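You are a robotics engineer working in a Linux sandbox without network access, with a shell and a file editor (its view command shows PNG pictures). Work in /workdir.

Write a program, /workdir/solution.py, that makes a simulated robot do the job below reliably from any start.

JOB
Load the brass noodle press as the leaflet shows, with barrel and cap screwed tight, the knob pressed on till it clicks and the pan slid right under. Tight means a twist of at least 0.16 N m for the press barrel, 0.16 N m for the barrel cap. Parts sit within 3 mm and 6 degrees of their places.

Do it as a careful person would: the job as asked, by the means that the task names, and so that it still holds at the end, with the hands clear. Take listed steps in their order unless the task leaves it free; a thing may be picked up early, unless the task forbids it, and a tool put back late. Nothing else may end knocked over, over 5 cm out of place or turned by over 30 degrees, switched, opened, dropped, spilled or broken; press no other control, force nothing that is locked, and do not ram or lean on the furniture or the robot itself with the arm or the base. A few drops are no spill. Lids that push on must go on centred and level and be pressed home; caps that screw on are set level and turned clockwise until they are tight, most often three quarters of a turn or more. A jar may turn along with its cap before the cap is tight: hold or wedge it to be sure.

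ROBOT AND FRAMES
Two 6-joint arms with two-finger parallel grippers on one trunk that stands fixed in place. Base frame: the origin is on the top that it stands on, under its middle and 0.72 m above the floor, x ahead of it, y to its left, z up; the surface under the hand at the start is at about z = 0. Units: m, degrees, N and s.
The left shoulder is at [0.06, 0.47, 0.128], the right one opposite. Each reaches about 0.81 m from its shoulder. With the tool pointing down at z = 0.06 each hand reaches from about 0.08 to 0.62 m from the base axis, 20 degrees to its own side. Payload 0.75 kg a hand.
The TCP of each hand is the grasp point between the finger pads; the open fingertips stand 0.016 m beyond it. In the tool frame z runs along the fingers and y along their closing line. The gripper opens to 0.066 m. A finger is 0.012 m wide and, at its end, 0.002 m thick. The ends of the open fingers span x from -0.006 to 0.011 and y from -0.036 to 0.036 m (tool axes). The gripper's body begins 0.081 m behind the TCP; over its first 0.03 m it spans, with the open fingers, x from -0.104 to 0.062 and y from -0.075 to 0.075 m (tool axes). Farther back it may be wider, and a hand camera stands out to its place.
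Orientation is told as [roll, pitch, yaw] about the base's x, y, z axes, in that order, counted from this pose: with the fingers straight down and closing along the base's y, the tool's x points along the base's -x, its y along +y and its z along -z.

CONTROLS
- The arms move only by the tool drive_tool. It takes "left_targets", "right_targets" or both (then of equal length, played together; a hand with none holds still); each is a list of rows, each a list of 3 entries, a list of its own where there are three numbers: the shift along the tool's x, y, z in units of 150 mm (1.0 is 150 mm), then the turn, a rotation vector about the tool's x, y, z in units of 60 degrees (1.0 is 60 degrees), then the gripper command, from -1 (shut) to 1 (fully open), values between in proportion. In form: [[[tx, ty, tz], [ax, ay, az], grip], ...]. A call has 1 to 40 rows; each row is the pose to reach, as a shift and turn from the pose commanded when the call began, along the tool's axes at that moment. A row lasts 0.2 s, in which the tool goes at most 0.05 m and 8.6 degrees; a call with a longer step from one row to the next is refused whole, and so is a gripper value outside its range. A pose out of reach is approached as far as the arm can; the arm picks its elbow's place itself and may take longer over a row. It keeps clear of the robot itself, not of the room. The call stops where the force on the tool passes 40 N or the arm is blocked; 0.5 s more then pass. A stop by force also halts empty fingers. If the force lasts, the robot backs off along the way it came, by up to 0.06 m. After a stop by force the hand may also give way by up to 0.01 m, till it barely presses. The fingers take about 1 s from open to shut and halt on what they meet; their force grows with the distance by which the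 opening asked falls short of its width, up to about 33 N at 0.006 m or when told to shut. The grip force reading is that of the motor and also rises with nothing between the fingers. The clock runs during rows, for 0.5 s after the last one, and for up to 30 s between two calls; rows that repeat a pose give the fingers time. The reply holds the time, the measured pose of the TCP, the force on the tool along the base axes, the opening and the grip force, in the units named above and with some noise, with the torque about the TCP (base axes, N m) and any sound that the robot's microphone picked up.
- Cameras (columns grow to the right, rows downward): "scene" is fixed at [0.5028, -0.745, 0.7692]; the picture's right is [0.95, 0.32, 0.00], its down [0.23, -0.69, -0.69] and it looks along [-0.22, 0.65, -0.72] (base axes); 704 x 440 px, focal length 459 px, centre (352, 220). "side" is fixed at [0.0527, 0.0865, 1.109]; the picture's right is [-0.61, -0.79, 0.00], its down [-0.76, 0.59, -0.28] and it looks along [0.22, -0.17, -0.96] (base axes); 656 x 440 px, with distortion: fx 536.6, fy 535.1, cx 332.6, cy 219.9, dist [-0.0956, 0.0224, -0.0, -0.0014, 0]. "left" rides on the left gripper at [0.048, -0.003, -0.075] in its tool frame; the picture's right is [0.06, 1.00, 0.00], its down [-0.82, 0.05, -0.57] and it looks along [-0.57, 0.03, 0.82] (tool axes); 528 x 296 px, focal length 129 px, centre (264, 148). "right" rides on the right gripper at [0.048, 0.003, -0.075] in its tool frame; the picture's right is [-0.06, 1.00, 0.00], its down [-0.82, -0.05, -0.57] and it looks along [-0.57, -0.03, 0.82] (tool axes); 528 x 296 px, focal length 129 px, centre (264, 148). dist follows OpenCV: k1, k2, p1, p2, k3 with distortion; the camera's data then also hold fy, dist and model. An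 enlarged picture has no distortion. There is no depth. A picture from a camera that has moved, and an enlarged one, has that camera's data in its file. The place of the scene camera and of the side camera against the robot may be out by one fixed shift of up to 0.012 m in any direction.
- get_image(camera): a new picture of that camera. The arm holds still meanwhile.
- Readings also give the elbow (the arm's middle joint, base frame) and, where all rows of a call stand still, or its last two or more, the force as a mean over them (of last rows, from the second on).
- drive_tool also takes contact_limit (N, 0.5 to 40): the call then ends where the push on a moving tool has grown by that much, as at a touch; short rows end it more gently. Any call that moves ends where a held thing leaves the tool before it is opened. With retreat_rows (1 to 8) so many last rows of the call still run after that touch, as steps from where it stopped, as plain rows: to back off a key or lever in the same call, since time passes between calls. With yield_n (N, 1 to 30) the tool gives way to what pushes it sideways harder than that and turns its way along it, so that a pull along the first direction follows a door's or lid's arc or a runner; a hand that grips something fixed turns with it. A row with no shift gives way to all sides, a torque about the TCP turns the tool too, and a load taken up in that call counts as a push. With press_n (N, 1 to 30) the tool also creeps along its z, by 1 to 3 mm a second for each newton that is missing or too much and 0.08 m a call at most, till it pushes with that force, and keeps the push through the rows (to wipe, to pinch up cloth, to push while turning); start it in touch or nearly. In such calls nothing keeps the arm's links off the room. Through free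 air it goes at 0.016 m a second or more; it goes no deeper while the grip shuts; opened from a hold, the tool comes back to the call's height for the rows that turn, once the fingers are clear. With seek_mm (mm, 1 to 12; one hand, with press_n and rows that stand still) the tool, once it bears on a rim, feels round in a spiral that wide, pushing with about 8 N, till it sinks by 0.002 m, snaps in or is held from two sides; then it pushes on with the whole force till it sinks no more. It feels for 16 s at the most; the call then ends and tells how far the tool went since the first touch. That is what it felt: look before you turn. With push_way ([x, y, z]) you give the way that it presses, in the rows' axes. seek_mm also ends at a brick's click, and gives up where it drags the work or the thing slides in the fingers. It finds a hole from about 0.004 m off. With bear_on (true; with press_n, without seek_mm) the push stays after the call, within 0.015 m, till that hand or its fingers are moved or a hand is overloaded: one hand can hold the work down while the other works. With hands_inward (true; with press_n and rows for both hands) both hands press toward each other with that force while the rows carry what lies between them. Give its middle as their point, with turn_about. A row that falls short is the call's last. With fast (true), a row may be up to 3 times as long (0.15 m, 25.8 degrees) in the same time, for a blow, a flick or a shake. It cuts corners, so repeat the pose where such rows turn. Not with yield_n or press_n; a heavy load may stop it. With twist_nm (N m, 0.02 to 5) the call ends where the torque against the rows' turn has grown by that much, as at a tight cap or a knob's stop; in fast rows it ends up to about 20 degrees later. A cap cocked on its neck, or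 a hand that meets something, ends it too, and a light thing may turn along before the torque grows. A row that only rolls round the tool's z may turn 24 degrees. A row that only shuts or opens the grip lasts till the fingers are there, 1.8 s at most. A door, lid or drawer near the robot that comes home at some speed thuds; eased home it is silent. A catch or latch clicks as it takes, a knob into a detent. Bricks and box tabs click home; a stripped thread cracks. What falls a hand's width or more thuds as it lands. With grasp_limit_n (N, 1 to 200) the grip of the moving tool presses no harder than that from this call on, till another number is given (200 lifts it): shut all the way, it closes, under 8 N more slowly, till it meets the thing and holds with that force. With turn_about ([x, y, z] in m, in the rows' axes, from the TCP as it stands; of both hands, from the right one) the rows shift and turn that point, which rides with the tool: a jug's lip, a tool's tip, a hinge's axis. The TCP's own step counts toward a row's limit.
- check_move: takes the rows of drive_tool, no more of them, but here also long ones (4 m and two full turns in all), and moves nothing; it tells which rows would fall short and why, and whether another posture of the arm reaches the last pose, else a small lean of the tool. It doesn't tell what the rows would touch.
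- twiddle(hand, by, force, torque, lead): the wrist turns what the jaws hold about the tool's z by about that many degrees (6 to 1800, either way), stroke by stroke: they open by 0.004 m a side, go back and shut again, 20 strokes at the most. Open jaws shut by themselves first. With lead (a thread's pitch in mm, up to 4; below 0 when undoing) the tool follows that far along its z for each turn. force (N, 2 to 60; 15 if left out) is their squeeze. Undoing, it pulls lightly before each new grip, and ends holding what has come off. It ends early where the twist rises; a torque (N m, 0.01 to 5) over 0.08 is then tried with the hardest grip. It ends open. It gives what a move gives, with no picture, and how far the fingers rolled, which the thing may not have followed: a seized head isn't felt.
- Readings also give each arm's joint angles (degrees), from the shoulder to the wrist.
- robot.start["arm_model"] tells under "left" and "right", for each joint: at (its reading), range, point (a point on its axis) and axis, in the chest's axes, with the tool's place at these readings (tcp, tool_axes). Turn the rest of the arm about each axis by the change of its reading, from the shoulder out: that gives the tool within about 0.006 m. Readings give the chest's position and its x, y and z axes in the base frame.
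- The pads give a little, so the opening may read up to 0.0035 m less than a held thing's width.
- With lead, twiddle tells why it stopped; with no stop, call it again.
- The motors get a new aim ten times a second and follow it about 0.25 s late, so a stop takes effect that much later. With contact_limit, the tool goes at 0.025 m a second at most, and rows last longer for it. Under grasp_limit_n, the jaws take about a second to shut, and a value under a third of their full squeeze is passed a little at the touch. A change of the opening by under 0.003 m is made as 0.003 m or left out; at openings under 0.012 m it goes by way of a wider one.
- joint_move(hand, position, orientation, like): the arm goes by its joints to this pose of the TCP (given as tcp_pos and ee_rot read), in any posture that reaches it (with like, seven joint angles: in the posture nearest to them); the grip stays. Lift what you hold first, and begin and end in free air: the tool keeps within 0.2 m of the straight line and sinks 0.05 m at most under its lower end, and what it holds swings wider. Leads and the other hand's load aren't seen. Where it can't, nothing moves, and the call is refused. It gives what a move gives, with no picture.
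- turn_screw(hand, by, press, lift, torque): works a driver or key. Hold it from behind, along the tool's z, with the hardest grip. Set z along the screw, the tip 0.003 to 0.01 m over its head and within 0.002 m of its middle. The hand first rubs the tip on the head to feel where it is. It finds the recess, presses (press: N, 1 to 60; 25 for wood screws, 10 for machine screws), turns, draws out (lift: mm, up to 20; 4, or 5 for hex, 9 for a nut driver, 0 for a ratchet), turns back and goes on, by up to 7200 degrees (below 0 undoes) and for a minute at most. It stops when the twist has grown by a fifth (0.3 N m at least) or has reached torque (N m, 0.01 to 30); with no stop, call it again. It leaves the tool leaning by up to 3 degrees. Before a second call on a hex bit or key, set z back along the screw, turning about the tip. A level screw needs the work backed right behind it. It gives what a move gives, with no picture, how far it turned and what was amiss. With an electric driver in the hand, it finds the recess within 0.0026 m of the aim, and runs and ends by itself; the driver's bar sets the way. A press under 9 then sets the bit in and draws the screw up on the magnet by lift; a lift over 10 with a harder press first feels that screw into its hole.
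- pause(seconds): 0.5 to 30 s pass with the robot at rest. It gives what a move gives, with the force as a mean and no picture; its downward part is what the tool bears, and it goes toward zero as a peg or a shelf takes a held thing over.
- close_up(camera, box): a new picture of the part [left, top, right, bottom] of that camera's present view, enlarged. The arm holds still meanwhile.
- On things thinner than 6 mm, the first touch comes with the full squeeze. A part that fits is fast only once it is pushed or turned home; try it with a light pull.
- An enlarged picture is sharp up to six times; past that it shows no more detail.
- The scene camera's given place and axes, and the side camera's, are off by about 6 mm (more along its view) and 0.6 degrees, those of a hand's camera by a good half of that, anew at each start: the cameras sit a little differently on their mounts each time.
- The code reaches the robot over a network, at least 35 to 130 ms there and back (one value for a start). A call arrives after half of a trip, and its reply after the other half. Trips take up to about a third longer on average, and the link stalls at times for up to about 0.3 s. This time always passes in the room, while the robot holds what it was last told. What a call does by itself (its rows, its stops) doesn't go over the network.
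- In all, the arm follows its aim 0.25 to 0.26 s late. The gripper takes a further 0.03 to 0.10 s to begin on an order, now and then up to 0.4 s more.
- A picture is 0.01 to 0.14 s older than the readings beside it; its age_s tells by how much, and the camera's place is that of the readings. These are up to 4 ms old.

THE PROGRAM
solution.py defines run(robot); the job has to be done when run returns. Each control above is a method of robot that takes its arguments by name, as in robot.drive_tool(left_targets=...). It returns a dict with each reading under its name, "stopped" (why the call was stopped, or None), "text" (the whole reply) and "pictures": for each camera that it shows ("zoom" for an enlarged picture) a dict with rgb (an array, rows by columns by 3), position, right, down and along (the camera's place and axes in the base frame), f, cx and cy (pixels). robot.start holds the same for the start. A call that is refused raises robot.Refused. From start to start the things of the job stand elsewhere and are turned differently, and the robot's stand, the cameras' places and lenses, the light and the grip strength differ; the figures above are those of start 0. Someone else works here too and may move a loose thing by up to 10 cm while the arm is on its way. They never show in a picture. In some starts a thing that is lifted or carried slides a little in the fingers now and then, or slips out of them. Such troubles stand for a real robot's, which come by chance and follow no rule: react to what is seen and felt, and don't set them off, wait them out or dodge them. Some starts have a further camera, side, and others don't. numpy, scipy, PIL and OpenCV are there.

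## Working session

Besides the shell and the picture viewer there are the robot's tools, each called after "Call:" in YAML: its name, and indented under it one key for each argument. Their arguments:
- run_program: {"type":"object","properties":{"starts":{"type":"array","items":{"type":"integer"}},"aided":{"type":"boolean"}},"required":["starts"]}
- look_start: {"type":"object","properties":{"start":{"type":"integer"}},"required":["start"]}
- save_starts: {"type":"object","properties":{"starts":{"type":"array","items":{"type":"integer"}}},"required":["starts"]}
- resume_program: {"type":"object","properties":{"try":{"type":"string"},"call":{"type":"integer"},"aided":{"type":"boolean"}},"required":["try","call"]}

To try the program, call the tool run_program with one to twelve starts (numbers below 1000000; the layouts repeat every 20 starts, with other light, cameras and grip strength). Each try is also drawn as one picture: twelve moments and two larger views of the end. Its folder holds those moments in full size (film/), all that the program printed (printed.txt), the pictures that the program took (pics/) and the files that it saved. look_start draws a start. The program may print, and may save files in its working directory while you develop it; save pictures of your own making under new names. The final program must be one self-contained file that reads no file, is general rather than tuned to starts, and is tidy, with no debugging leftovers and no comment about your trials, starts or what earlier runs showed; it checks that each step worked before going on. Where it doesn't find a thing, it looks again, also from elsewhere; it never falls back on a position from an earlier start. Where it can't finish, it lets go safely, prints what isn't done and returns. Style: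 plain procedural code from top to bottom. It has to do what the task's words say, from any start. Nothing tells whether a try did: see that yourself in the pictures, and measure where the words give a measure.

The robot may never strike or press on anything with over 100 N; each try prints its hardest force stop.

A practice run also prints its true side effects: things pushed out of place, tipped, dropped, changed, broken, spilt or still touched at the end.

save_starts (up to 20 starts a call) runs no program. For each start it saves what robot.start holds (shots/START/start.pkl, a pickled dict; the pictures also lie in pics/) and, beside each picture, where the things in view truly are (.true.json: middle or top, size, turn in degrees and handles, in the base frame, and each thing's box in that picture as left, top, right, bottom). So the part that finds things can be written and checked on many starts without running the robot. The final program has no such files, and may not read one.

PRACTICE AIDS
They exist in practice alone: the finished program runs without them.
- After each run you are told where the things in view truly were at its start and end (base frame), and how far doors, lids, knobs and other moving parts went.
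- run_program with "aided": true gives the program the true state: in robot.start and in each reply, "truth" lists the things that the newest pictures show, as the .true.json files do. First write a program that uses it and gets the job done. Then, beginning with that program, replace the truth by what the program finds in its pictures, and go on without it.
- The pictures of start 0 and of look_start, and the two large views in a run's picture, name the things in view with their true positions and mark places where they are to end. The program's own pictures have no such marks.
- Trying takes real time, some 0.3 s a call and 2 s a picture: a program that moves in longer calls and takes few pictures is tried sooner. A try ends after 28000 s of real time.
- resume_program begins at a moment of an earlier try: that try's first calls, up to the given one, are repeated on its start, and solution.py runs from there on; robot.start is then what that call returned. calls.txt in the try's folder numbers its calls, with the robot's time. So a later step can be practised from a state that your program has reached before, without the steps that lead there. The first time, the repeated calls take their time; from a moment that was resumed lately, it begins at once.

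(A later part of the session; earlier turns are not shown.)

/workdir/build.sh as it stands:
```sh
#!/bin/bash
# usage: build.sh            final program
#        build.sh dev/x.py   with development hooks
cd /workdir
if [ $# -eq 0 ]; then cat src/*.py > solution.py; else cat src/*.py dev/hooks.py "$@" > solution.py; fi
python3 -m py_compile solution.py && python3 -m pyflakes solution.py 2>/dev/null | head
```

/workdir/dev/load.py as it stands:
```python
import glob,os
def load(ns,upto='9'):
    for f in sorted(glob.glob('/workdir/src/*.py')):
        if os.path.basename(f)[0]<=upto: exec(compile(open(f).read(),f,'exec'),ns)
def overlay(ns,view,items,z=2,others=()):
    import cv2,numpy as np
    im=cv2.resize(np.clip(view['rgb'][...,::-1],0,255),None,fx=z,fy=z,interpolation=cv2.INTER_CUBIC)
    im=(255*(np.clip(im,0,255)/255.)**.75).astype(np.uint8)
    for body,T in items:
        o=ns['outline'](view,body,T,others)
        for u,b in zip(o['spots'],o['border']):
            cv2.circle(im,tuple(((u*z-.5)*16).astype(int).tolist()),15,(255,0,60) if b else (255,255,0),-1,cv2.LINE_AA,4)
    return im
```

```bash
cd /workdir; for s in 402 404 405 409 411 413; do echo == $s; grep -E "TRUTH|SURVEY|PRINT|DONE" runs/086_start$s/log.txt | sed -n '2,12p' | cut -c1-420; done; for s in 420 404 405 407 409 411 413; do echo == 085 $s; grep -E "SWUNG piston|LOOSENED|PRINT" runs/085_start$s/log.txt | sed -n '/LOOSENED/,$p' | sed -E 's/\[0\.[0-9. ]+\]//' | cut -c1-200; done
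```

```text
== 402
[52 62s] TRUTH {'die cup': ([0.16, 0.015, 0.009], 0, -82.0), 'dough': ([0.336, 0.281, 0.023], 0, 105.0), 'barrel': ([0.321, 0.177, 0.026], 95, 78.0), 'piston': ([0.132, -0.195, 0.044], 0, 1.0), 'cap': ([0.217, -0.149, 0.009], 0, -159.0), 'knob': ([0.334, -0.193, 0.016], 0, 24.0), 'pan': ([0.414, -0.344, 0.02], 0, 8.0)}
[72 113s] SURVEY {'die cup': ([320.0, 137.0, 19.0], 90)} stand [327.06  -3.81]
[76 147s] PRINT Setback: the die cup is not where it was.
[122 195s] SURVEY {'die cup': ([324.0, 204.0, 19.0], 90)} stand [327.06  -3.81]
[124 217s] PRINT Setback: the die cup is not where it was.
[149 248s] SURVEY {'barrel': ([320.0, 174.0, 25.0], 95), 'cap': ([213.0, -153.0, 8.0], 0), 'die cup': ([158.0, 13.0, 8.0], 0), 'knob': ([330.0, -198.0, 15.0], 0), 'dough': ([335.0, 277.0, 22.0], 0), 'pan': ([406.0, -323.0, 20.0], 0), 'piston': ([128.0, -198.0, 44.0], 0)} stand [327.06  -3.81]
[153 284s] PRINT Setback: the die cup is not where it was.
[178 309s] SURVEY {'die cup': ([177.0, 93.0, 9.0], 0)} stand [327.06  -3.81]
[233 359s] DONE die cup truth ([0.331, 0.0, 0.099], 0, -66.0)
[235 369s] PRINT The press is loaded.
== 404
[52 64s] TRUTH {'die cup': ([0.128, 0.111, 0.009], 0, -25.0), 'dough': ([0.195, 0.1, 0.023], 0, 5.0), 'barrel': ([0.386, 0.138, 0.026], 95, -136.0), 'piston': ([0.514, -0.098, 0.044], 0, 40.0), 'cap': ([0.199, -0.111, 0.009], 0, 91.0), 'knob': ([0.265, -0.158, 0.016], 0, 174.0), 'pan': ([0.251, -0.366, 0.02], 0, -145.0)}
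[72 116s] SURVEY {'die cup': ([383.0, 119.0, 19.0], 90)} stand [384.17 -46.28]
[74 125s] PRINT Setback: the die cup is not where it was.
[99 150s] SURVEY {'die cup': ([422.0, 148.0, 19.0], 90)} stand [384.17 -46.28]
[101 160s] PRINT Setback: the die cup is not where it was.
[126 188s] SURVEY {'barrel': ([390.0, 142.0, 25.0], 95), 'cap': ([203.0, -108.0, 8.0], 0), 'die cup': ([132.0, 114.0, 9.0], 0), 'knob': ([270.0, -155.0, 14.0], 0), 'dough': ([199.0, 103.0, 22.0], 0), 'pan': ([271.0, -383.0, 19.0], 0), 'piston': ([519.0, -94.0, 44.0], 0)} stand [384.17 -46.28]
[182 267s] DONE die cup truth ([0.38, -0.05, 0.099], 0, -23.0)
[184 278s] PRINT The press is loaded.
== 405
[52 64s] TRUTH {'die cup': ([0.144, 0.06, 0.009], 0, 175.0), 'dough': ([0.186, 0.117, 0.023], 0, -20.0), 'barrel': ([0.411, 0.233, 0.026], 95, -74.0), 'piston': ([0.43, -0.194, 0.044], 0, 68.0), 'cap': ([0.321, -0.197, 0.009], 0, 7.0), 'knob': ([0.081, -0.124, 0.016], 0, -8.0), 'pan': ([0.392, -0.352, 0.02], 0, 32.0)}
[72 116s] SURVEY {'die cup': ([420.0, 197.0, 20.0], 90)} stand [331.12  -3.17]
[74 127s] PRINT Setback: the die cup is not where it was.
[99 153s] SURVEY {'die cup': ([420.0, 196.0, 20.0], 90)} stand [331.12  -3.17]
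[101 165s] PRINT Setback: the die cup is not where it was.
[126 192s] SURVEY {'barrel': ([413.0, 230.0, 26.0], 95), 'cap': ([321.0, -200.0, 9.0], 0), 'die cup': ([145.0, 58.0, 9.0], 0), 'knob': ([82.0, -126.0, 15.0], 0), 'dough': ([187.0, 114.0, 23.0], 0), 'pan': ([379.0, -333.0, 20.0], 0), 'piston': ([430.0, -197.0, 45.0], 0)} stand [331.12  -3.17]
[179 267s] DONE die cup truth ([0.33, 0.001, 0.099], 0, 145.0)
[181 277s] PRINT The press is loaded.
== 409
[52 62s] TRUTH {'die cup': ([0.124, -0.11, 0.009], 0, 120.0), 'dough': ([0.383, 0.336, 0.029], 0, 82.0), 'barrel': ([0.257, 0.136, 0.026], 95, -174.0), 'piston': ([0.04, -0.147, 0.044], 0, 20.0), 'cap': ([0.307, -0.218, 0.009], 0, -93.0), 'knob': ([0.186, -0.365, 0.016], 0, 63.0), 'pan': ([0.307, -0.44, 0.02], 0, 91.0)}
[92 135s] SURVEY {'die cup': ([296.0, 138.0, 19.0], 90)} stand [334.37 -47.46]
[94 156s] PRINT Setback: the die cup is not where it was.
[119 187s] SURVEY {'die cup': ([281.0, 143.0, 9.0], 0)} stand [334.37 -47.46]
[121 196s] PRINT Setback: the die cup is not where it was.
[146 228s] SURVEY {'barrel': ([259.0, 137.0, 27.0], 95), 'cap': ([313.0, -215.0, 9.0], 0), 'die cup': ([129.0, -109.0, 9.0], 0), 'knob': ([194.0, -364.0, 16.0], 0), 'dough': ([383.0, 338.0, 28.0], 0), 'pan': ([293.0, -437.0, 20.0], 0), 'piston': ([45.0, -148.0, 45.0], 0)} stand [334.37 -47.46]
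[199 303s] DONE die cup truth ([0.33, -0.05, 0.099], 0, 110.0)
[201 313s] PRINT The press is loaded.
== 411
[52 64s] TRUTH {'die cup': ([0.263, 0.108, 0.009], 0, 34.0), 'dough': ([0.413, 0.262, 0.023], 0, 166.0), 'barrel': ([0.465, -0.008, 0.026], 95, 35.0), 'piston': ([0.349, -0.257, 0.044], 0, 146.0), 'cap': ([0.219, -0.166, 0.009], 0, 133.0), 'knob': ([0.07, -0.186, 0.016], 0, 109.0), 'pan': ([0.321, -0.377, 0.02], 0, -96.0)}
[112 186s] SURVEY {'die cup': ([494.0, -4.0, 9.0], 180)} stand [330.11 -56.54]
[114 219s] PRINT Setback: the die cup is not where it was.
[159 279s] SURVEY {'die cup': ([495.0, -4.0, 8.0], 0)} stand [330.11 -56.54]
[161 307s] PRINT Setback: the die cup is not where it was.
[186 334s] SURVEY {'barrel': ([466.0, -17.0, 26.0], 95), 'cap': ([216.0, -170.0, 9.0], 0), 'die cup': ([266.0, 103.0, 8.0], 0), 'knob': ([66.0, -187.0, 16.0], 0), 'dough': ([420.0, 253.0, 22.0], 0), 'pan': ([337.0, -386.0, 19.0], 0), 'piston': ([344.0, -264.0, 44.0], 0)} stand [330.11 -56.54]
[238 409s] DONE die cup truth ([0.33, -0.051, 0.099], 0, 28.0)
[240 419s] PRINT The press is loaded.
== 413
[52 64s] TRUTH {'die cup': ([0.226, 0.021, 0.009], 0, -134.0), 'dough': ([0.185, 0.101, 0.023], 0, 113.0), 'barrel': ([0.416, 0.193, 0.026], 95, 0.0), 'piston': ([0.487, 0.059, 0.044], 0, -10.0), 'cap': ([0.24, -0.081, 0.009], 0, -173.0), 'knob': ([0.272, -0.176, 0.016], 0, -76.0), 'pan': ([0.518, -0.329, 0.02], 0, -4.0)}
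[92 134s] SURVEY {'die cup': ([406.0, 199.0, 9.0], 0)} stand [390.14 -53.35]
[94 150s] PRINT Setback: the die cup is not where it was.
[119 176s] SURVEY {'die cup': ([465.0, 192.0, 19.0], 90)} stand [390.14 -53.35]
[123 193s] PRINT Setback: the die cup is not where it was.
[148 226s] SURVEY {'barrel': ([428.0, 189.0, 27.0], 94), 'cap': ([250.0, -83.0, 8.0], 0), 'die cup': ([236.0, 19.0, 8.0], 0), 'knob': ([281.0, -179.0, 15.0], 0), 'dough': ([196.0, 100.0, 23.0], 0), 'pan': ([527.0, -307.0, 20.0], 0), 'piston': ([498.0, 54.0, 44.0], 0)} stand [390.14 -53.35]
[203 302s] DONE die cup truth ([0.38, -0.05, 0.099], 0, -157.0)
[205 312s] PRINT The press is loaded.
== 085 420
[508 669s] LOOSENED piston
[510 675s] SWUNG piston True by -40 lean 39  truth ([0.394, 0.039, 0.23], 39, -110.0)
[512 680s] SWUNG piston False by 0 lean 0  truth ([0.377, 0.051, 0.236], 1, -122.0)
[549 720s] PRINT The press is loaded.
== 085 404
[439 528s] LOOSENED piston
[444 537s] SWUNG piston False by -0 lean 1  truth ([0.383, -0.046, 0.214], 8, 28.0)
[481 575s] PRINT The press is loaded.
== 085 405
[430 495s] LOOSENED piston
[435 505s] SWUNG piston False by 0 lean 1  truth ([0.334, 0.004, 0.214], 7, -10.0)
[472 541s] PRINT The press is loaded.
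== 085 407
[492 615s] LOOSENED piston
[497 625s] SWUNG piston False by 0 lean 1  truth ([0.329, -0.037, 0.216], 20, 0.0)
[550 663s] PRINT Setback: the piston does not seem to sit in its place.
[620 774s] SWUNG piston False by -0 lean 101  truth ([0.115, 0.165, 0.06], 101, 23.0)
[660 824s] SWUNG piston False by 0 lean 1  truth ([0.334, -0.045, 0.228], 1, 1.0)
[699 863s] PRINT The press is loaded.
== 085 409
[426 507s] LOOSENED piston
[428 514s] SWUNG piston True by -35 lean 34  truth ([0.346, -0.052, 0.228], 33, 176.0)
[430 520s] SWUNG piston False by -0 lean 0  truth ([0.33, -0.05, 0.237], 1, 129.0)
[468 557s] PRINT The press is loaded.
== 085 411
[473 596s] LOOSENED piston
[478 606s] SWUNG piston True by 31 lean 31  truth ([0.324, -0.04, 0.215], 17, -59.0)
[478 606s] PRINT Setback: the left hand has no grip for the piston.
[483 615s] SWUNG piston False by -0 lean 100  truth ([0.13, 0.081, 0.062], 86, -73.0)
[545 716s] SWUNG piston False by -0 lean 1  truth ([0.329, -0.049, 0.232], 1, -91.0)
[590 760s] PRINT The press is loaded.
== 085 413
[470 568s] LOOSENED piston
[475 578s] SWUNG piston True by 4 lean 4  truth ([0.379, -0.052, 0.216], 2, -2.0)
[477 582s] SWUNG piston False by 0 lean 0  truth ([0.381, -0.048, 0.231], 2, -1.0)
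[513 616s] PRINT The press is loaded.
```

```bash
cd /workdir; ./build.sh; cp solution.py dev/solution_087.py; cp -r src dev/src_087; awk 'length>120{print FILENAME": "FNR}' solution.py; grep -nE "open\(|pickle|truth|say\(|practice|development" solution.py; diff dev/solution_079.py solution.py
```

```text
1173a1174
> SEARCH_ORDER = ["leaflet", "colander", "barrel", "cap", "die cup", "knob", "saucer", "dough", "pan", "piston"]
1379c1380
< def survey(world, names, fallen=False):
---
> def survey(world, names, fallen=None):
1382c1383
<     A part that is missing or may have fallen is sought at any lean, and on the stand too.
---
>     A part that is missing, or is named as fallen, is sought at any lean, and on the stand too.
1390c1391
<             anyhow = (fallen or step > 0) and name not in RIMS and name in PARTS
---
>             anyhow = (name == fallen or step > 0) and name not in RIMS and name in PARTS
1392c1393,1394
<             fits = [(merit - 0.1 * tries_at(world, name, pose), pose) for support in list(FLOORS)[:1 + anyhow]
---
>             fits = [(merit - 0.1 * tries_at(world, name, pose) * (name == fallen), pose)
>                     for support in list(FLOORS)[:1 + anyhow]
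1633a1636,1663
> def swing_fits(world, arm):
>     """Scores and holds of the held part, fitted at a range of swings round the pads. The middle one is no swing."""
>     name, pose = arm["held"]
>     swung = shift(*PAD) @ turn(Y, np.arange(-70, 71, 10) * DEG) @ shift(*-PAD) @ pose
>     view = look(world, arm, corners(name, true_tool(arm) @ swung).reshape(-1, 3))
>     tool, others, spread = view["tool"], bodies(world, [name]), [0.006, 0.002, 0.006, 0.03, 0.12, 0.06]
>     fits = [fit([view], SHAPES[name], tool @ guess, spread, 0.009, others, tool @ shift(*PAD)) for guess in swung]
>     return [found["score"] for found in fits], [inv(tool) @ found["pose"] for found in fits]
> 
> 
> def has_swung(world, arm):
>     """Tells whether a long part has swung round between the pads. If so, it measures how the part sits now.
> 
>     A piston that should hang straight down but is out of sight swings back by its weight when the grip is eased.
>     """
>     name, pose = arm["held"]
>     scores, poses = swing_fits(world, arm)
>     clear = 0.7 if name == "piston" else 0.6
>     if name == "piston" and max(scores) < clear and lean_of(true_tool(arm) @ pose) < 10 * DEG:
>         set_grip(arm, 0, 1)
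>         set_grip(arm, 0)
>         scores, poses = swing_fits(world, arm)
>     if max(scores) < max(scores[len(scores) // 2] + 0.2, clear):
>         return False
>     arm["held"] = name, poses[np.argmax(scores)]
>     return True
> 
> 
1636c1666,1671
<     travel(world, arm, way[-1] @ best_grip(world, arm, arm["held"][0], way, holds(arm)))
---
>     name = arm["held"][0]
>     for _ in range(3):
>         travel(world, arm, way[-1] @ best_grip(world, arm, name, way, holds(arm)))
>         if name not in ("barrel", "piston") or not has_swung(world, arm):
>             return
>     raise Setback(f"the {name} keeps swinging round in the fingers")
1666a1702
>     relax(arm)
1693c1729
<     """Puts the held part down on a free spot of the table."""
---
>     """Puts the held part down on a free spot of the table; as a last resort, at a lean from which it topples."""
1695,1697c1731,1734
<     for place in [place for lean in REST_LEANS[name] for place in rest_places(world, name, lean)]:
<         if np.isfinite(effort(world, arm, name, lifting(place), holds(arm)).min()):
<             return put_down(world, arm, place)
---
>     for lean in (*REST_LEANS[name], 45, 135, 180):
>         for place in rest_places(world, name, lean):
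>             if np.isfinite(effort(world, arm, name, lifting(place), holds(arm)).min()):
>                 return put_down(world, arm, place)
2088,2089c2125,2129
< def find_again(world, name):
<     """Finds out where a part is now: at the press if it was there last, else anywhere."""
---
> def find_again(world, name, with_others):
>     """Finds out where a part is now: at the press if it was there last, else anywhere.
> 
>     With others it also seeks the other loose parts anew, as one that has moved may be taken for this one.
>     """
2104c2144,2145
<     survey(world, [name], fallen=True)
---
>     loose = [other for other in SEARCH_ORDER if other in PARTS and other not in world["fitted"]]
>     survey(world, loose if with_others else [name], fallen=name)
2122c2163
<                     find_again(world, name)
---
>                     find_again(world, name, with_others=attempt % 3 == 2)
2138c2179
<         survey(world, ["leaflet", "colander", "barrel", "cap", "die cup", "knob", "saucer", "dough", "pan", "piston"])
---
>         survey(world, SEARCH_ORDER)
```

Call:
run_program:
  starts: [1024,1025,1026,1027,1028,1029,1030,1031,1032,1033,1034,1035]
  aided: false

```text
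start 1024: the program ran to its end; ended at 823 s after 818 calls; force stops 0; side effects: none; picture: runs/087_start1024/film.png
truly, at the start (base frame, m): die cup middle [0.128, 0.111, 0.009], turned -25.0 degrees; pandan dough middle [0.195, 0.1, 0.023], turned 5.0 degrees; piston middle [0.514, -0.098, 0.044], turned 40.0 degrees; catch pan middle [0.251, -0.366, 0.02], turned -145.0 degrees; press barrel middle [0.386, 0.138, 0.026], turned -136.0 degrees; barrel cap middle [0.199, -0.111, 0.009], turned 91.0 degrees; push knob middle [0.265, -0.158, 0.016], turned 174.0 degrees; flat dough saucer middle [0.29, 0.25, 0.003], turned -90.0 degrees; leaflet middle [0.686, -0.034, 0.133], turned -92.0 degrees
truly, at the end (base frame, m): die cup middle [0.38, -0.05, 0.099], turned -16.0 degrees; pandan dough middle [0.38, -0.051, 0.116], turned -8.0 degrees; piston middle [0.38, -0.05, 0.182], turned 71.0 degrees; catch pan middle [0.352, -0.048, 0.034], turned -90.0 degrees; press barrel middle [0.38, -0.05, 0.13], turned 74.0 degrees; barrel cap middle [0.38, -0.05, 0.169], turned 71.0 degrees; push knob middle [0.38, -0.05, 0.23], turned 172.0 degrees; flat dough saucer middle [0.29, 0.25, 0.003], turned -90.0 degrees
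The press is loaded.

start 1025: the program ran to its end; ended at 877 s after 835 calls; force stops 0; side effects: none; picture: runs/087_start1025/film.png
truly, at the start (base frame, m): die cup middle [0.144, 0.06, 0.009], turned 175.0 degrees; pandan dough middle [0.186, 0.117, 0.023], turned -20.0 degrees; piston middle [0.43, -0.194, 0.044], turned 68.0 degrees; catch pan middle [0.392, -0.352, 0.02], turned 32.0 degrees; press barrel middle [0.411, 0.233, 0.026], turned -74.0 degrees; barrel cap middle [0.321, -0.197, 0.009], turned 7.0 degrees; push knob middle [0.081, -0.124, 0.016], turned -8.0 degrees; leaflet middle [0.6, 0.001, 0.133], turned -88.0 degrees; flat dough saucer middle [0.24, 0.3, 0.003], turned -90.0 degrees
truly, at the end (base frame, m): die cup middle [0.33, 0.0, 0.099], turned 153.0 degrees; pandan dough middle [0.33, 0.001, 0.116], turned -11.0 degrees; piston middle [0.33, 0.0, 0.182], turned 97.0 degrees; catch pan middle [0.302, 0.001, 0.034], turned -90.0 degrees; press barrel middle [0.33, 0.0, 0.13], turned 60.0 degrees; barrel cap middle [0.33, 0.0, 0.169], turned -7.0 degrees; push knob middle [0.33, 0.0, 0.23], turned 14.0 degrees; flat dough saucer middle [0.24, 0.3, 0.003], turned -90.0 degrees
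The press is loaded.

start 1026: the program ran to its end; ended at 935 s after 867 calls; force stops 0; side effects: none; picture: runs/087_start1026/film.png
truly, at the start (base frame, m): die cup middle [0.166, -0.054, 0.009], turned -27.0 degrees; pandan dough middle [0.324, 0.391, 0.023], turned 179.0 degrees; piston middle [0.39, 0.116, 0.044], turned 139.0 degrees; catch pan middle [0.367, -0.282, 0.02], turned -136.0 degrees; press barrel middle [0.434, 0.204, 0.026], turned -18.0 degrees; barrel cap middle [0.403, -0.126, 0.009], turned 92.0 degrees; push knob middle [0.098, -0.246, 0.016], turned 90.0 degrees; flat dough saucer middle [0.24, 0.3, 0.003], turned -90.0 degrees; leaflet middle [0.621, 0.03, 0.133], turned -83.0 degrees
truly, at the end (base frame, m): die cup middle [0.33, 0.0, 0.099], turned -47.0 degrees; pandan dough middle [0.331, 0.0, 0.116], turned 129.0 degrees; piston middle [0.33, 0.001, 0.182], turned 127.0 degrees; catch pan middle [0.302, 0.0, 0.034], turned -89.0 degrees; press barrel middle [0.33, 0.0, 0.13], turned 102.0 degrees; barrel cap middle [0.33, 0.0, 0.169], turned 100.0 degrees; push knob middle [0.33, 0.001, 0.23], turned -28.0 degrees; flat dough saucer middle [0.24, 0.3, 0.003], turned -90.0 degrees
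The press is loaded.

start 1027: the program ran to its end; ended at 914 s after 810 calls; force stops 0; side effects: none; picture: runs/087_start1027/film.png
truly, at the start (base frame, m): die cup middle [0.148, -0.151, 0.009], turned -125.0 degrees; pandan dough middle [0.24, 0.078, 0.023], turned 64.0 degrees; piston middle [0.175, -0.064, 0.044], turned -32.0 degrees; catch pan middle [0.446, -0.434, 0.02], turned -23.0 degrees; press barrel middle [0.408, 0.14, 0.026], turned 132.0 degrees; barrel cap middle [0.258, -0.203, 0.009], turned -67.0 degrees; push knob middle [0.27, -0.327, 0.016], turned -129.0 degrees; flat dough saucer middle [0.24, 0.25, 0.003], turned -90.0 degrees; leaflet middle [0.615, -0.054, 0.133], turned -94.0 degrees
truly, at the end (base frame, m): die cup middle [0.33, -0.049, 0.099], turned -131.0 degrees; pandan dough middle [0.33, -0.05, 0.116], turned 20.0 degrees; piston middle [0.331, -0.05, 0.182], turned -41.0 degrees; catch pan middle [0.302, -0.049, 0.034], turned -90.0 degrees; press barrel middle [0.33, -0.05, 0.13], turned 164.0 degrees; barrel cap middle [0.33, -0.05, 0.169], turned -72.0 degrees; push knob middle [0.331, -0.05, 0.23], turned -100.0 degrees; flat dough saucer middle [0.24, 0.25, 0.003], turned -90.0 degrees
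The press is loaded.

start 1028: the program ran to its end; ended at 883 s after 818 calls; force stops 0; side effects: none; picture: runs/087_start1028/film.png
truly, at the start (base frame, m): die cup middle [0.063, 0.248, 0.009], turned 101.0 degrees; pandan dough middle [0.347, 0.215, 0.023], turned -84.0 degrees; piston middle [0.389, -0.18, 0.044], turned 87.0 degrees; catch pan middle [0.337, -0.306, 0.02], turned -25.0 degrees; press barrel middle [0.283, 0.259, 0.026], turned 92.0 degrees; barrel cap middle [0.122, -0.202, 0.009], turned -41.0 degrees; push knob middle [0.225, -0.369, 0.016], turned -4.0 degrees; leaflet middle [0.563, -0.106, 0.133], turned -98.0 degrees; flat dough saucer middle [0.19, 0.25, 0.003], turned -90.0 degrees; colander middle [0.57, 0.39, 0.063], turned -82.0 degrees
truly, at the end (base frame, m): die cup middle [0.28, -0.05, 0.099], turned -164.0 degrees; pandan dough middle [0.281, -0.05, 0.116], turned -119.0 degrees; piston middle [0.28, -0.05, 0.182], turned 104.0 degrees; catch pan middle [0.252, -0.05, 0.034], turned -90.0 degrees; press barrel middle [0.28, -0.05, 0.13], turned 135.0 degrees; barrel cap middle [0.28, -0.05, 0.169], turned -58.0 degrees; push knob middle [0.28, -0.05, 0.23], turned 140.0 degrees; flat dough saucer middle [0.19, 0.25, 0.003], turned -90.0 degrees; colander middle [0.57, 0.39, 0.063], turned -82.0 degrees
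The press is loaded.

start 1029: the program ran to its end; ended at 918 s after 840 calls; force stops 0; side effects: none; picture: runs/087_start1029/film.png
truly, at the start (base frame, m): die cup middle [0.124, -0.11, 0.009], turned 120.0 degrees; pandan dough middle [0.383, 0.336, 0.029], turned 82.0 degrees; piston middle [0.04, -0.147, 0.044], turned 20.0 degrees; catch pan middle [0.307, -0.44, 0.02], turned 91.0 degrees; press barrel middle [0.257, 0.136, 0.026], turned -174.0 degrees; barrel cap middle [0.307, -0.218, 0.009], turned -93.0 degrees; push knob middle [0.186, -0.365, 0.016], turned 63.0 degrees; flat dough saucer middle [0.362, 0.305, 0.003], turned -86.0 degrees; colander middle [0.62, 0.39, 0.063], turned -82.0 degrees; leaflet middle [0.533, -0.095, 0.133], turned -85.0 degrees
truly, at the end (base frame, m): die cup middle [0.33, -0.05, 0.099], turned 105.0 degrees; pandan dough middle [0.33, -0.051, 0.116], turned 49.0 degrees; piston middle [0.33, -0.05, 0.182], turned -12.0 degrees; catch pan middle [0.302, -0.049, 0.034], turned -90.0 degrees; press barrel middle [0.33, -0.05, 0.13], turned 152.0 degrees; barrel cap middle [0.33, -0.05, 0.169], turned -79.0 degrees; push knob middle [0.33, -0.05, 0.23], turned -154.0 degrees; flat dough saucer middle [0.362, 0.305, 0.003], turned -86.0 degrees
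Setback: the knob is not where it was.
The press is loaded.

start 1030: the program ran to its end; ended at 1015 s after 985 calls; force stops 0; side effects: none; picture: runs/087_start1030/film.png
truly, at the start (base frame, m): die cup middle [0.322, 0.357, 0.009], turned -109.0 degrees; pandan dough middle [0.254, 0.376, 0.015], turned -33.0 degrees; piston middle [0.206, -0.057, 0.044], turned 68.0 degrees; catch pan middle [0.561, -0.31, 0.02], turned 169.0 degrees; press barrel middle [0.193, 0.128, 0.026], turned 121.0 degrees; barrel cap middle [0.183, -0.144, 0.009], turned -17.0 degrees; push knob middle [0.309, -0.302, 0.016], turned 52.0 degrees; leaflet middle [0.511, 0.022, 0.133], turned -94.0 degrees; flat dough saucer middle [0.215, 0.303, 0.003], turned -75.0 degrees
truly, at the end (base frame, m): die cup middle [0.33, 0.0, 0.099], turned -140.0 degrees; pandan dough middle [0.331, 0.001, 0.116], turned -90.0 degrees; piston middle [0.331, 0.001, 0.182], turned 78.0 degrees; catch pan middle [0.302, 0.0, 0.034], turned -90.0 degrees; press barrel middle [0.33, 0.0, 0.13], turned 36.0 degrees; barrel cap middle [0.33, 0.0, 0.169], turned -39.0 degrees; push knob middle [0.331, 0.001, 0.23], turned 39.0 degrees; flat dough saucer middle [0.215, 0.303, 0.003], turned -75.0 degrees
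Setback: the cap is not where it was.
The press is loaded.

start 1031: the program ran to its end; ended at 897 s after 862 calls; force stops 0; side effects: none; picture: runs/087_start1031/film.png
truly, at the start (base frame, m): die cup middle [0.263, 0.108, 0.009], turned 34.0 degrees; pandan dough middle [0.413, 0.262, 0.023], turned 166.0 degrees; piston middle [0.349, -0.257, 0.044], turned 146.0 degrees; catch pan middle [0.321, -0.377, 0.02], turned -96.0 degrees; press barrel middle [0.465, -0.008, 0.026], turned 35.0 degrees; barrel cap middle [0.219, -0.166, 0.009], turned 133.0 degrees; push knob middle [0.07, -0.186, 0.016], turned 109.0 degrees; flat dough saucer middle [0.24, 0.25, 0.003], turned -90.0 degrees; leaflet middle [0.633, -0.035, 0.133], turned -90.0 degrees
truly, at the end (base frame, m): die cup middle [0.33, -0.05, 0.099], turned 17.0 degrees; pandan dough middle [0.33, -0.05, 0.116], turned 137.0 degrees; piston middle [0.331, -0.05, 0.182], turned 166.0 degrees; catch pan middle [0.302, -0.05, 0.034], turned -90.0 degrees; press barrel middle [0.33, -0.05, 0.13], turned 129.0 degrees; barrel cap middle [0.33, -0.05, 0.169], turned 68.0 degrees; push knob middle [0.331, -0.05, 0.23], turned 79.0 degrees; flat dough saucer middle [0.24, 0.25, 0.003], turned -90.0 degrees
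The press is loaded.

start 1032: the program ran to its end; ended at 942 s after 899 calls; force stops 0; side effects: none; picture: runs/087_start1032/film.png
truly, at the start (base frame, m): die cup middle [0.171, 0.182, 0.009], turned -61.0 degrees; pandan dough middle [0.213, 0.033, 0.023], turned 149.0 degrees; piston middle [0.336, -0.156, 0.044], turned -87.0 degrees; catch pan middle [0.363, -0.374, 0.02], turned 67.0 degrees; press barrel middle [0.309, 0.151, 0.026], turned 71.0 degrees; barrel cap middle [0.246, -0.145, 0.009], turned 123.0 degrees; push knob middle [0.165, -0.229, 0.016], turned 149.0 degrees; flat dough saucer middle [0.24, 0.3, 0.003], turned -90.0 degrees; leaflet middle [0.618, 0.04, 0.133], turned -85.0 degrees
truly, at the end (base frame, m): die cup middle [0.33, 0.0, 0.099], turned -47.0 degrees; pandan dough middle [0.33, -0.002, 0.116], turned 162.0 degrees; piston middle [0.33, 0.0, 0.182], turned -73.0 degrees; catch pan middle [0.302, 0.001, 0.034], turned -90.0 degrees; press barrel middle [0.33, 0.0, 0.13], turned -86.0 degrees; barrel cap middle [0.33, 0.0, 0.169], turned -178.0 degrees; push knob middle [0.33, 0.0, 0.23], turned 97.0 degrees; flat dough saucer middle [0.24, 0.3, 0.003], turned -90.0 degrees
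Setback: the dough is not where it was.
The press is loaded.

start 1033: the program ran to its end; ended at 1270 s after 1136 calls; force stops 0; side effects: none; picture: runs/087_start1033/film.png
truly, at the start (base frame, m): die cup middle [0.226, 0.021, 0.009], turned -134.0 degrees; pandan dough middle [0.185, 0.101, 0.023], turned 113.0 degrees; piston middle [0.487, 0.059, 0.044], turned -10.0 degrees; catch pan middle [0.518, -0.329, 0.02], turned -4.0 degrees; press barrel middle [0.416, 0.193, 0.026], turned 0.0 degrees; barrel cap middle [0.24, -0.081, 0.009], turned -173.0 degrees; push knob middle [0.272, -0.176, 0.016], turned -76.0 degrees; flat dough saucer middle [0.29, 0.25, 0.003], turned -90.0 degrees; leaflet middle [0.684, -0.037, 0.133], turned -89.0 degrees
truly, at the end (base frame, m): die cup middle [0.38, -0.05, 0.099], turned -169.0 degrees; pandan dough middle [0.38, -0.051, 0.116], turned 85.0 degrees; piston middle [0.38, -0.05, 0.182], turned -28.0 degrees; catch pan middle [0.352, -0.049, 0.034], turned -90.0 degrees; press barrel middle [0.38, -0.05, 0.13], turned 31.0 degrees; barrel cap middle [0.38, -0.05, 0.169], turned -174.0 degrees; push knob middle [0.38, -0.05, 0.23], turned -84.0 degrees; flat dough saucer middle [0.29, 0.25, 0.003], turned -90.0 degrees
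Setback: the die cup is not where it was.
Setback: the fingers missed the die cup.
Setback: the barrel slipped out of the fingers.
Setback: the knob did not click.
The press is loaded.

start 1034: the program ran to its end; ended at 853 s after 832 calls; force stops 0; side effects: none; picture: runs/087_start1034/film.png
truly, at the start (base frame, m): die cup middle [0.274, 0.017, 0.009], turned 178.0 degrees; pandan dough middle [0.465, 0.083, 0.023], turned 20.0 degrees; piston middle [0.204, -0.125, 0.044], turned -91.0 degrees; catch pan middle [0.36, -0.297, 0.02], turned 25.0 degrees; press barrel middle [0.252, 0.11, 0.026], turned -99.0 degrees; barrel cap middle [0.208, -0.012, 0.009], turned 0.0 degrees; push knob middle [0.122, -0.194, 0.016], turned 68.0 degrees; flat dough saucer middle [0.29, 0.25, 0.003], turned -90.0 degrees; leaflet middle [0.658, -0.015, 0.133], turned -99.0 degrees
truly, at the end (base frame, m): die cup middle [0.38, -0.05, 0.099], turned -105.0 degrees; pandan dough middle [0.38, -0.049, 0.116], turned 1.0 degrees; piston middle [0.38, -0.05, 0.182], turned -91.0 degrees; catch pan middle [0.352, -0.049, 0.034], turned -90.0 degrees; press barrel middle [0.38, -0.05, 0.13], turned -60.0 degrees; barrel cap middle [0.38, -0.05, 0.169], turned 21.0 degrees; push knob middle [0.38, -0.05, 0.23], turned 23.0 degrees; flat dough saucer middle [0.29, 0.25, 0.003], turned -90.0 degrees
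The press is loaded.

start 1035: the program ran to its end; ended at 880 s after 842 calls; force stops 1, the hardest at 40 N; side effects: none; picture: runs/087_start1035/film.png
truly, at the start (base frame, m): die cup middle [0.174, -0.209, 0.009], turned 70.0 degrees; pandan dough middle [0.465, 0.039, 0.023], turned 88.0 degrees; piston middle [0.239, -0.025, 0.044], turned -68.0 degrees; catch pan middle [0.454, -0.352, 0.02], turned -6.0 degrees; press barrel middle [0.368, 0.134, 0.026], turned 117.0 degrees; barrel cap middle [0.368, -0.193, 0.009], turned -115.0 degrees; push knob middle [0.052, -0.241, 0.016], turned 31.0 degrees; flat dough saucer middle [0.29, 0.25, 0.003], turned -90.0 degrees; colander middle [0.67, 0.39, 0.063], turned -82.0 degrees; leaflet middle [0.606, -0.03, 0.133], turned -91.0 degrees
truly, at the end (base frame, m): die cup middle [0.38, -0.05, 0.099], turned 62.0 degrees; pandan dough middle [0.381, -0.05, 0.116], turned 125.0 degrees; piston middle [0.38, -0.05, 0.182], turned -94.0 degrees; catch pan middle [0.352, -0.05, 0.034], turned -90.0 degrees; press barrel middle [0.38, -0.05, 0.13], turned 74.0 degrees; barrel cap middle [0.38, -0.05, 0.169], turned -9.0 degrees; push knob middle [0.38, -0.05, 0.23], turned 60.0 degrees; flat dough saucer middle [0.29, 0.25, 0.003], turned -90.0 degrees
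Setback: the right wrist was stopped: stopped in row 1 (right hand): the force on the tool passed its limit at 40 N (the readings are from after the stop); the commanded pose is now the measured one.
The press is loaded.
```

```bash
cd /workdir; python3 - <<'EOF'
import cv2,numpy as np
T=[]
for s in range(1024,1036):
    im=cv2.imread(f'runs/087_start{s}/film.png')[600:,:640].copy(); cv2.putText(im,str(s),(5,25),0,0.9,(0,0,255),2); T.append(im)
cv2.imwrite('dev/a.png',np.vstack([np.hstack(T[k:k+3]) for k in range(0,12,3)]))
EOF
cat runs/087_start1033/printed.txt runs/087_start1035/printed.txt; ls runs/087_start1033; for s in 1033 1035; do echo == $s; grep -vE "drive_tool$|close_up$" runs/087_start$s/calls.txt | head -30; done; cmp solution.py dev/solution_087.py && echo same
```

```text
Setback: the die cup is not where it was.
Setback: the fingers missed the die cup.
Setback: the barrel slipped out of the fingers.
Setback: the knob did not click.
The press is loaded.
Setback: the right wrist was stopped: stopped in row 1 (right hand): the force on the tool passed its limit at 40 N (the readings are from after the stop); the commanded pose is now the measured one.
The press is loaded.
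calls.txt
film
film.png
pics
printed.txt
solution.py
== 1033
1 0.8 s joint_move
3 4.8 s joint_move
60 108.1 s joint_move
104 190.8 s joint_move
270 397.0 s joint_move
895 1000.2 s joint_move
898 1004.5 s joint_move
== 1035
1 0.8 s joint_move
3 3.2 s joint_move
522 555.4 s joint_move
same
```

View /workdir/dev/a.png

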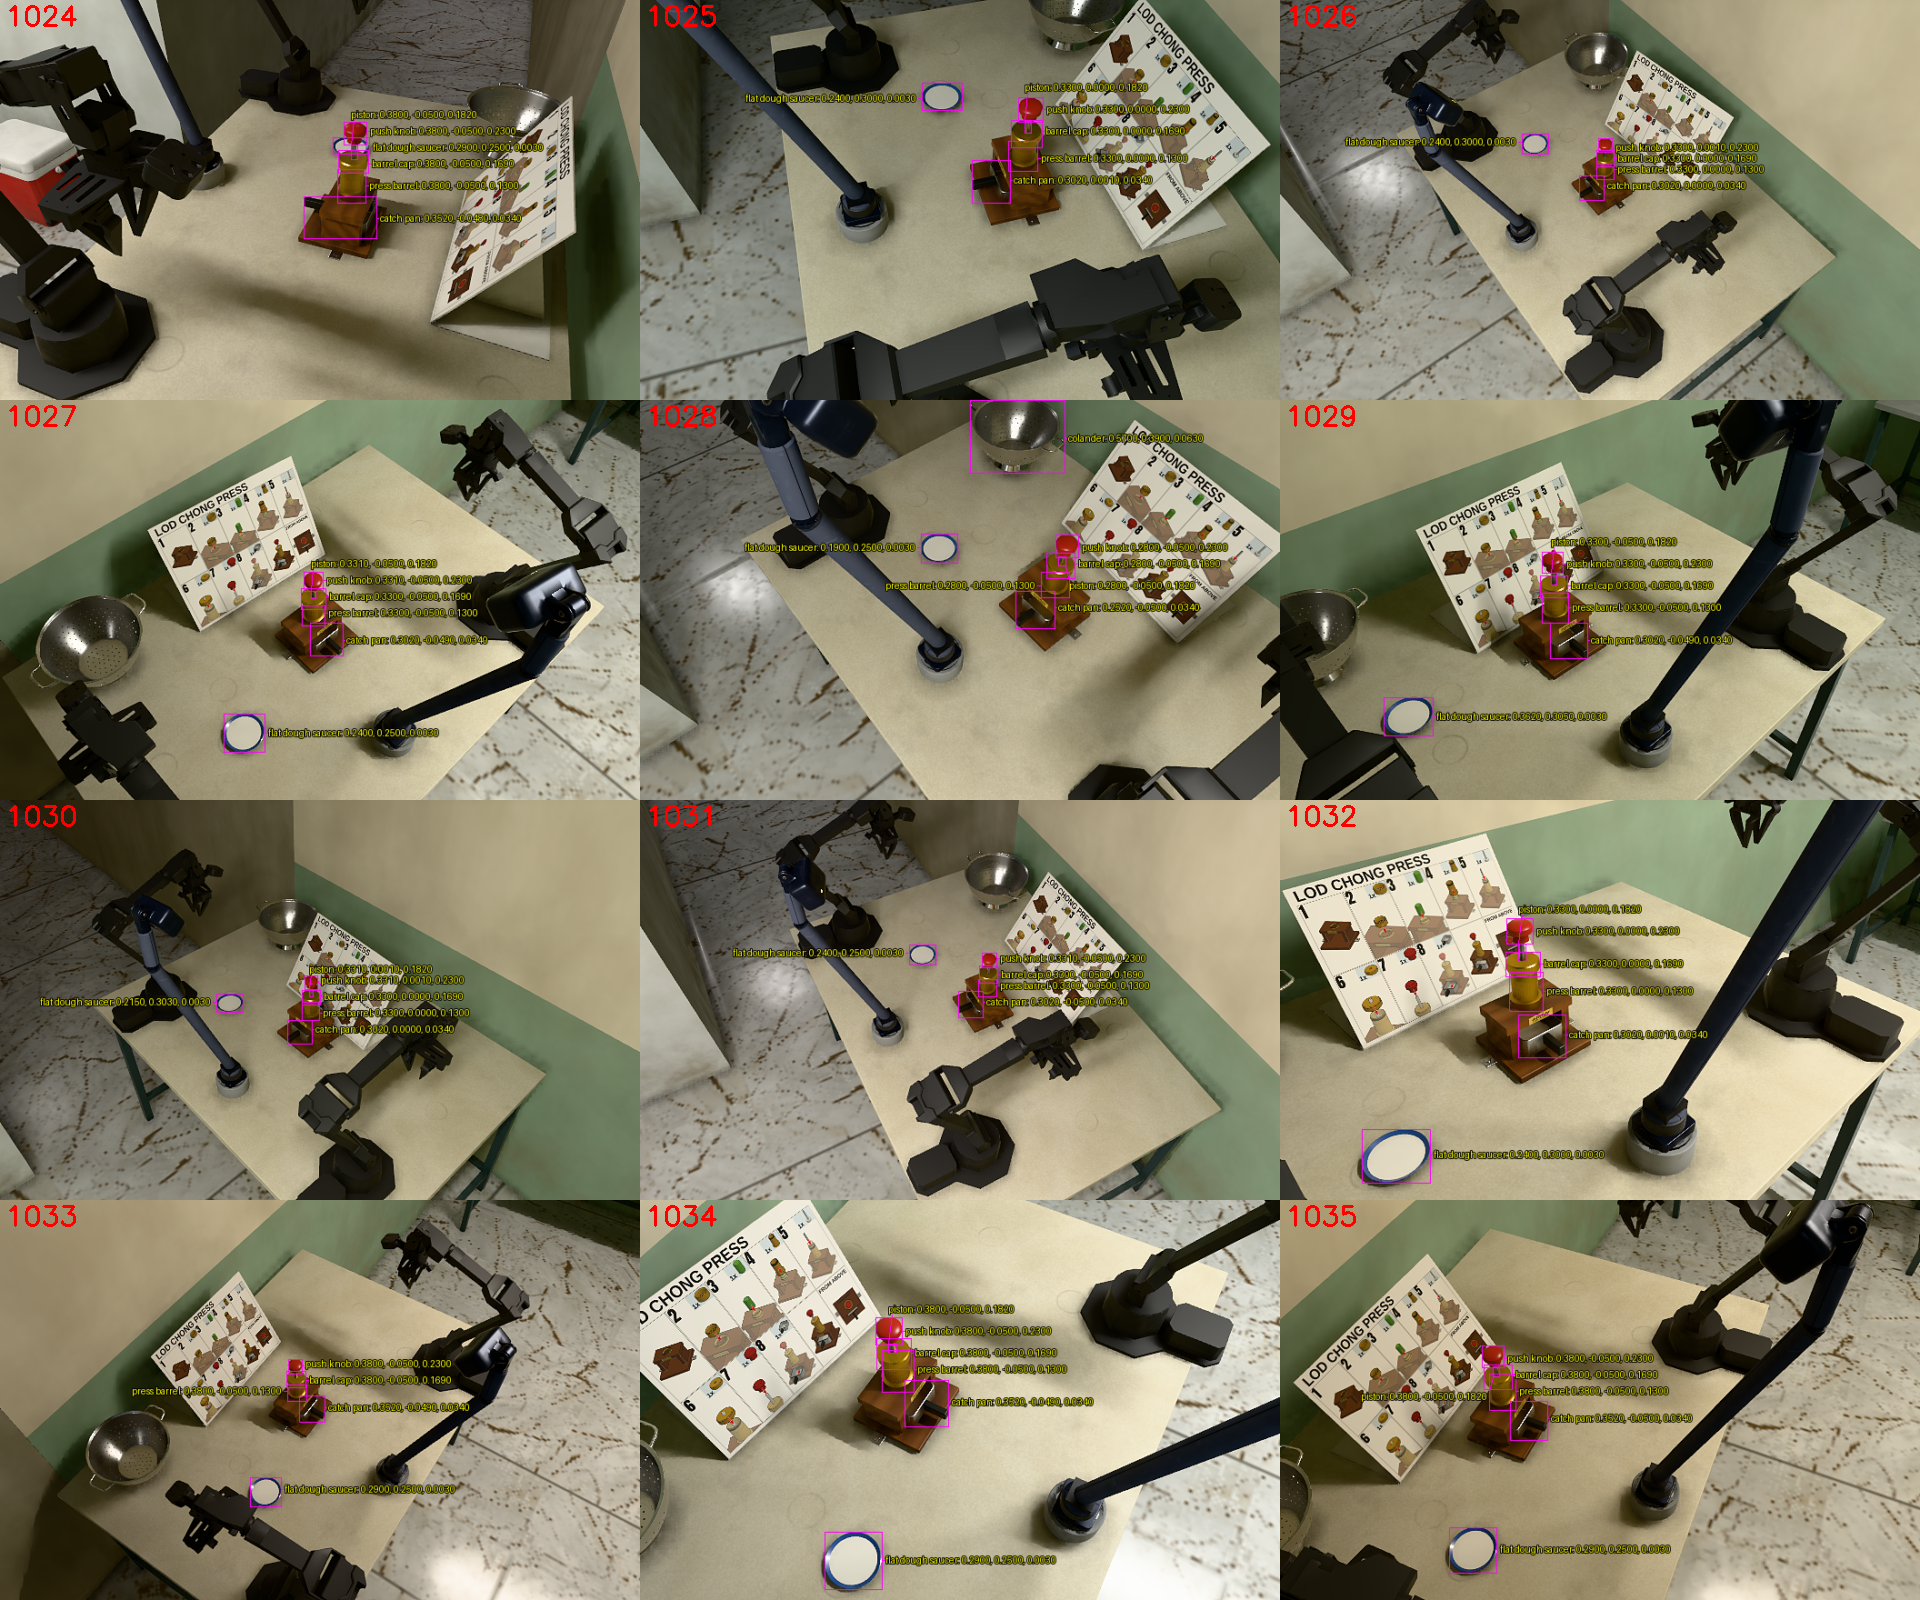

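View /workdir/runs/087_start1033/film.png

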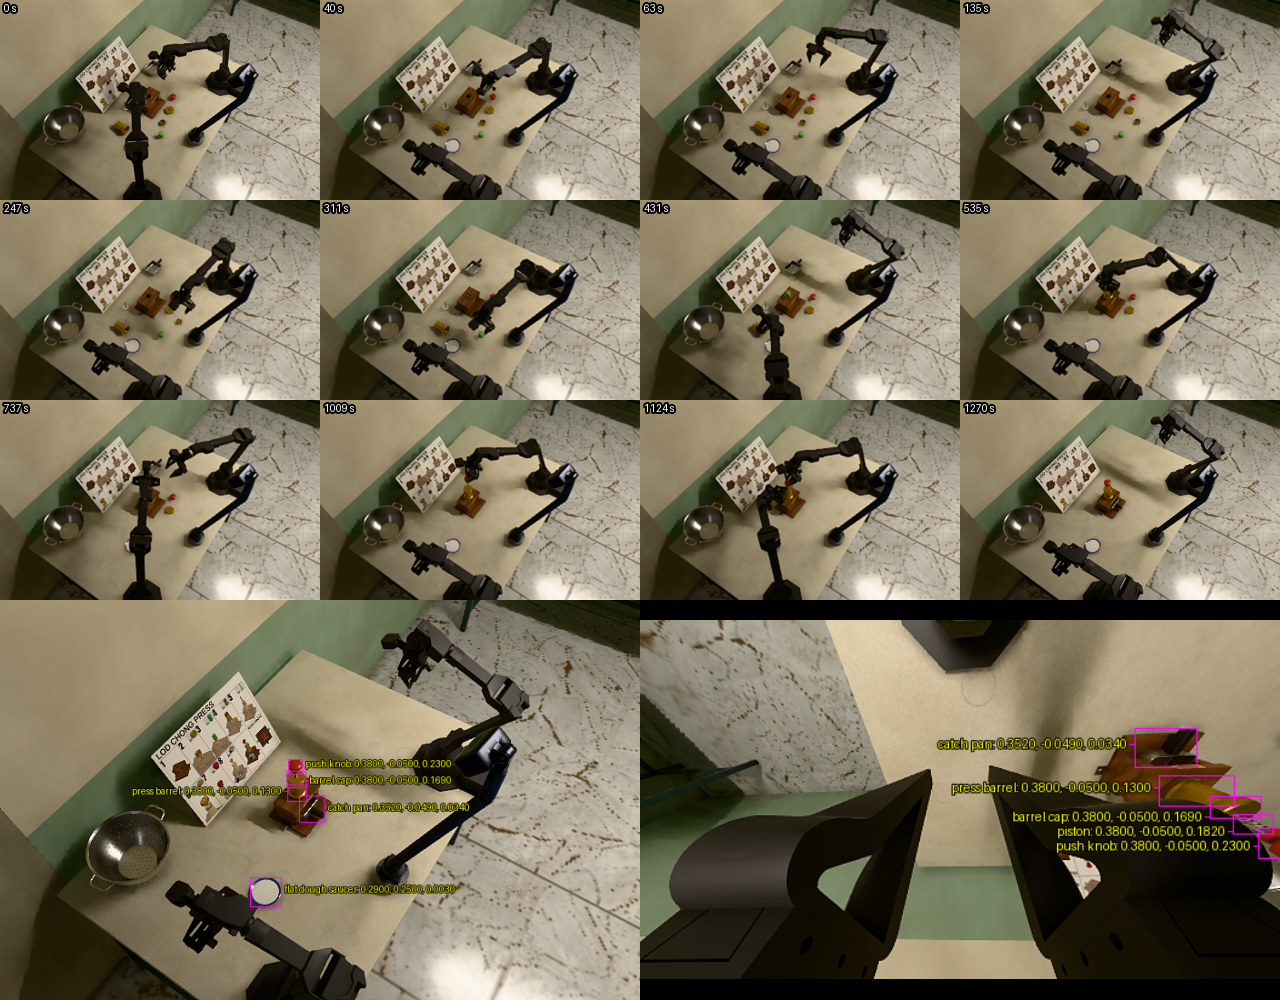

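View /workdir/runs/087_start1035/film.png

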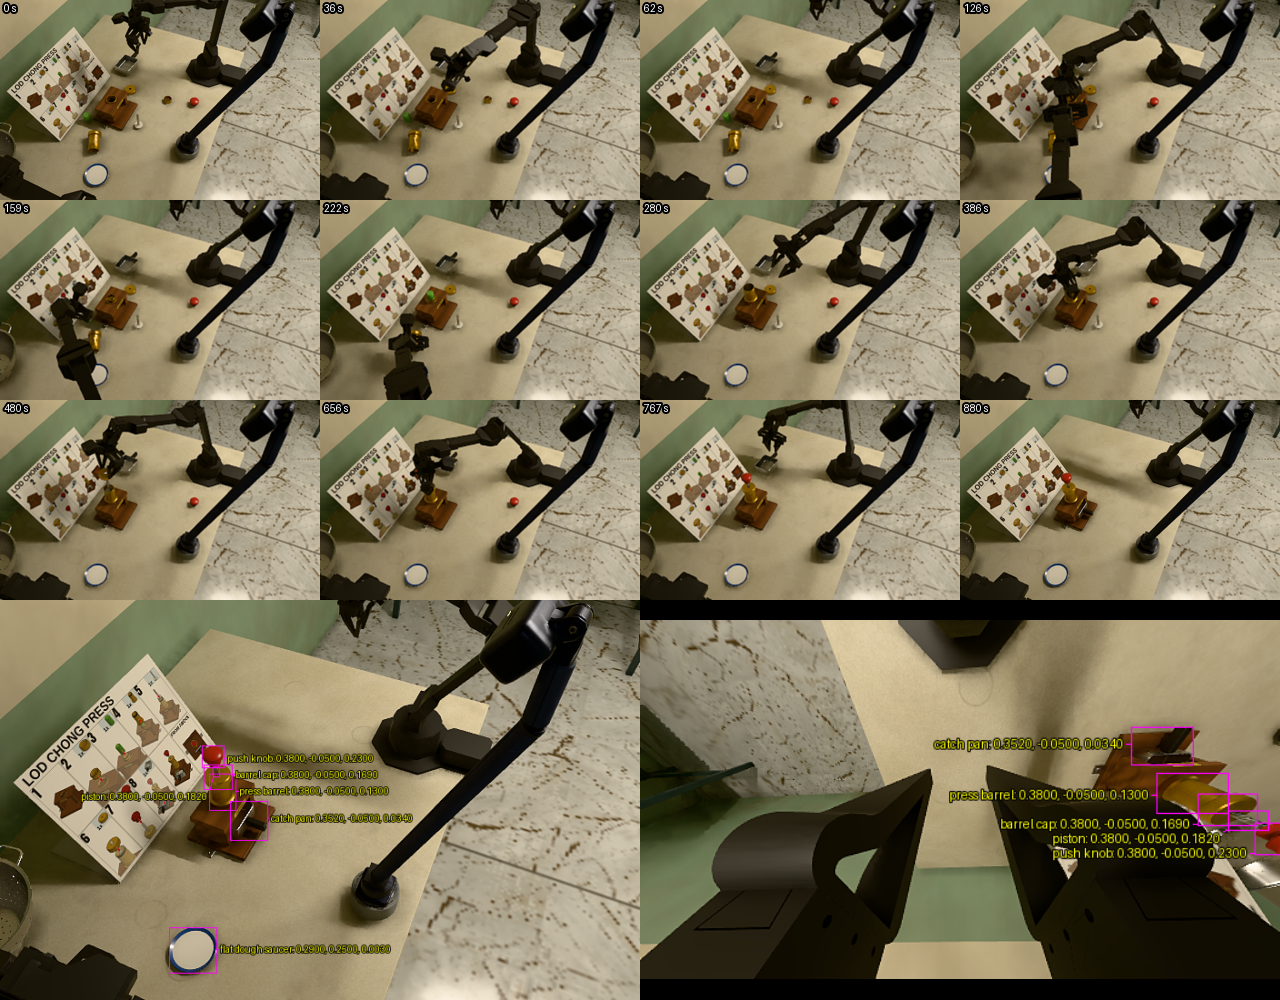

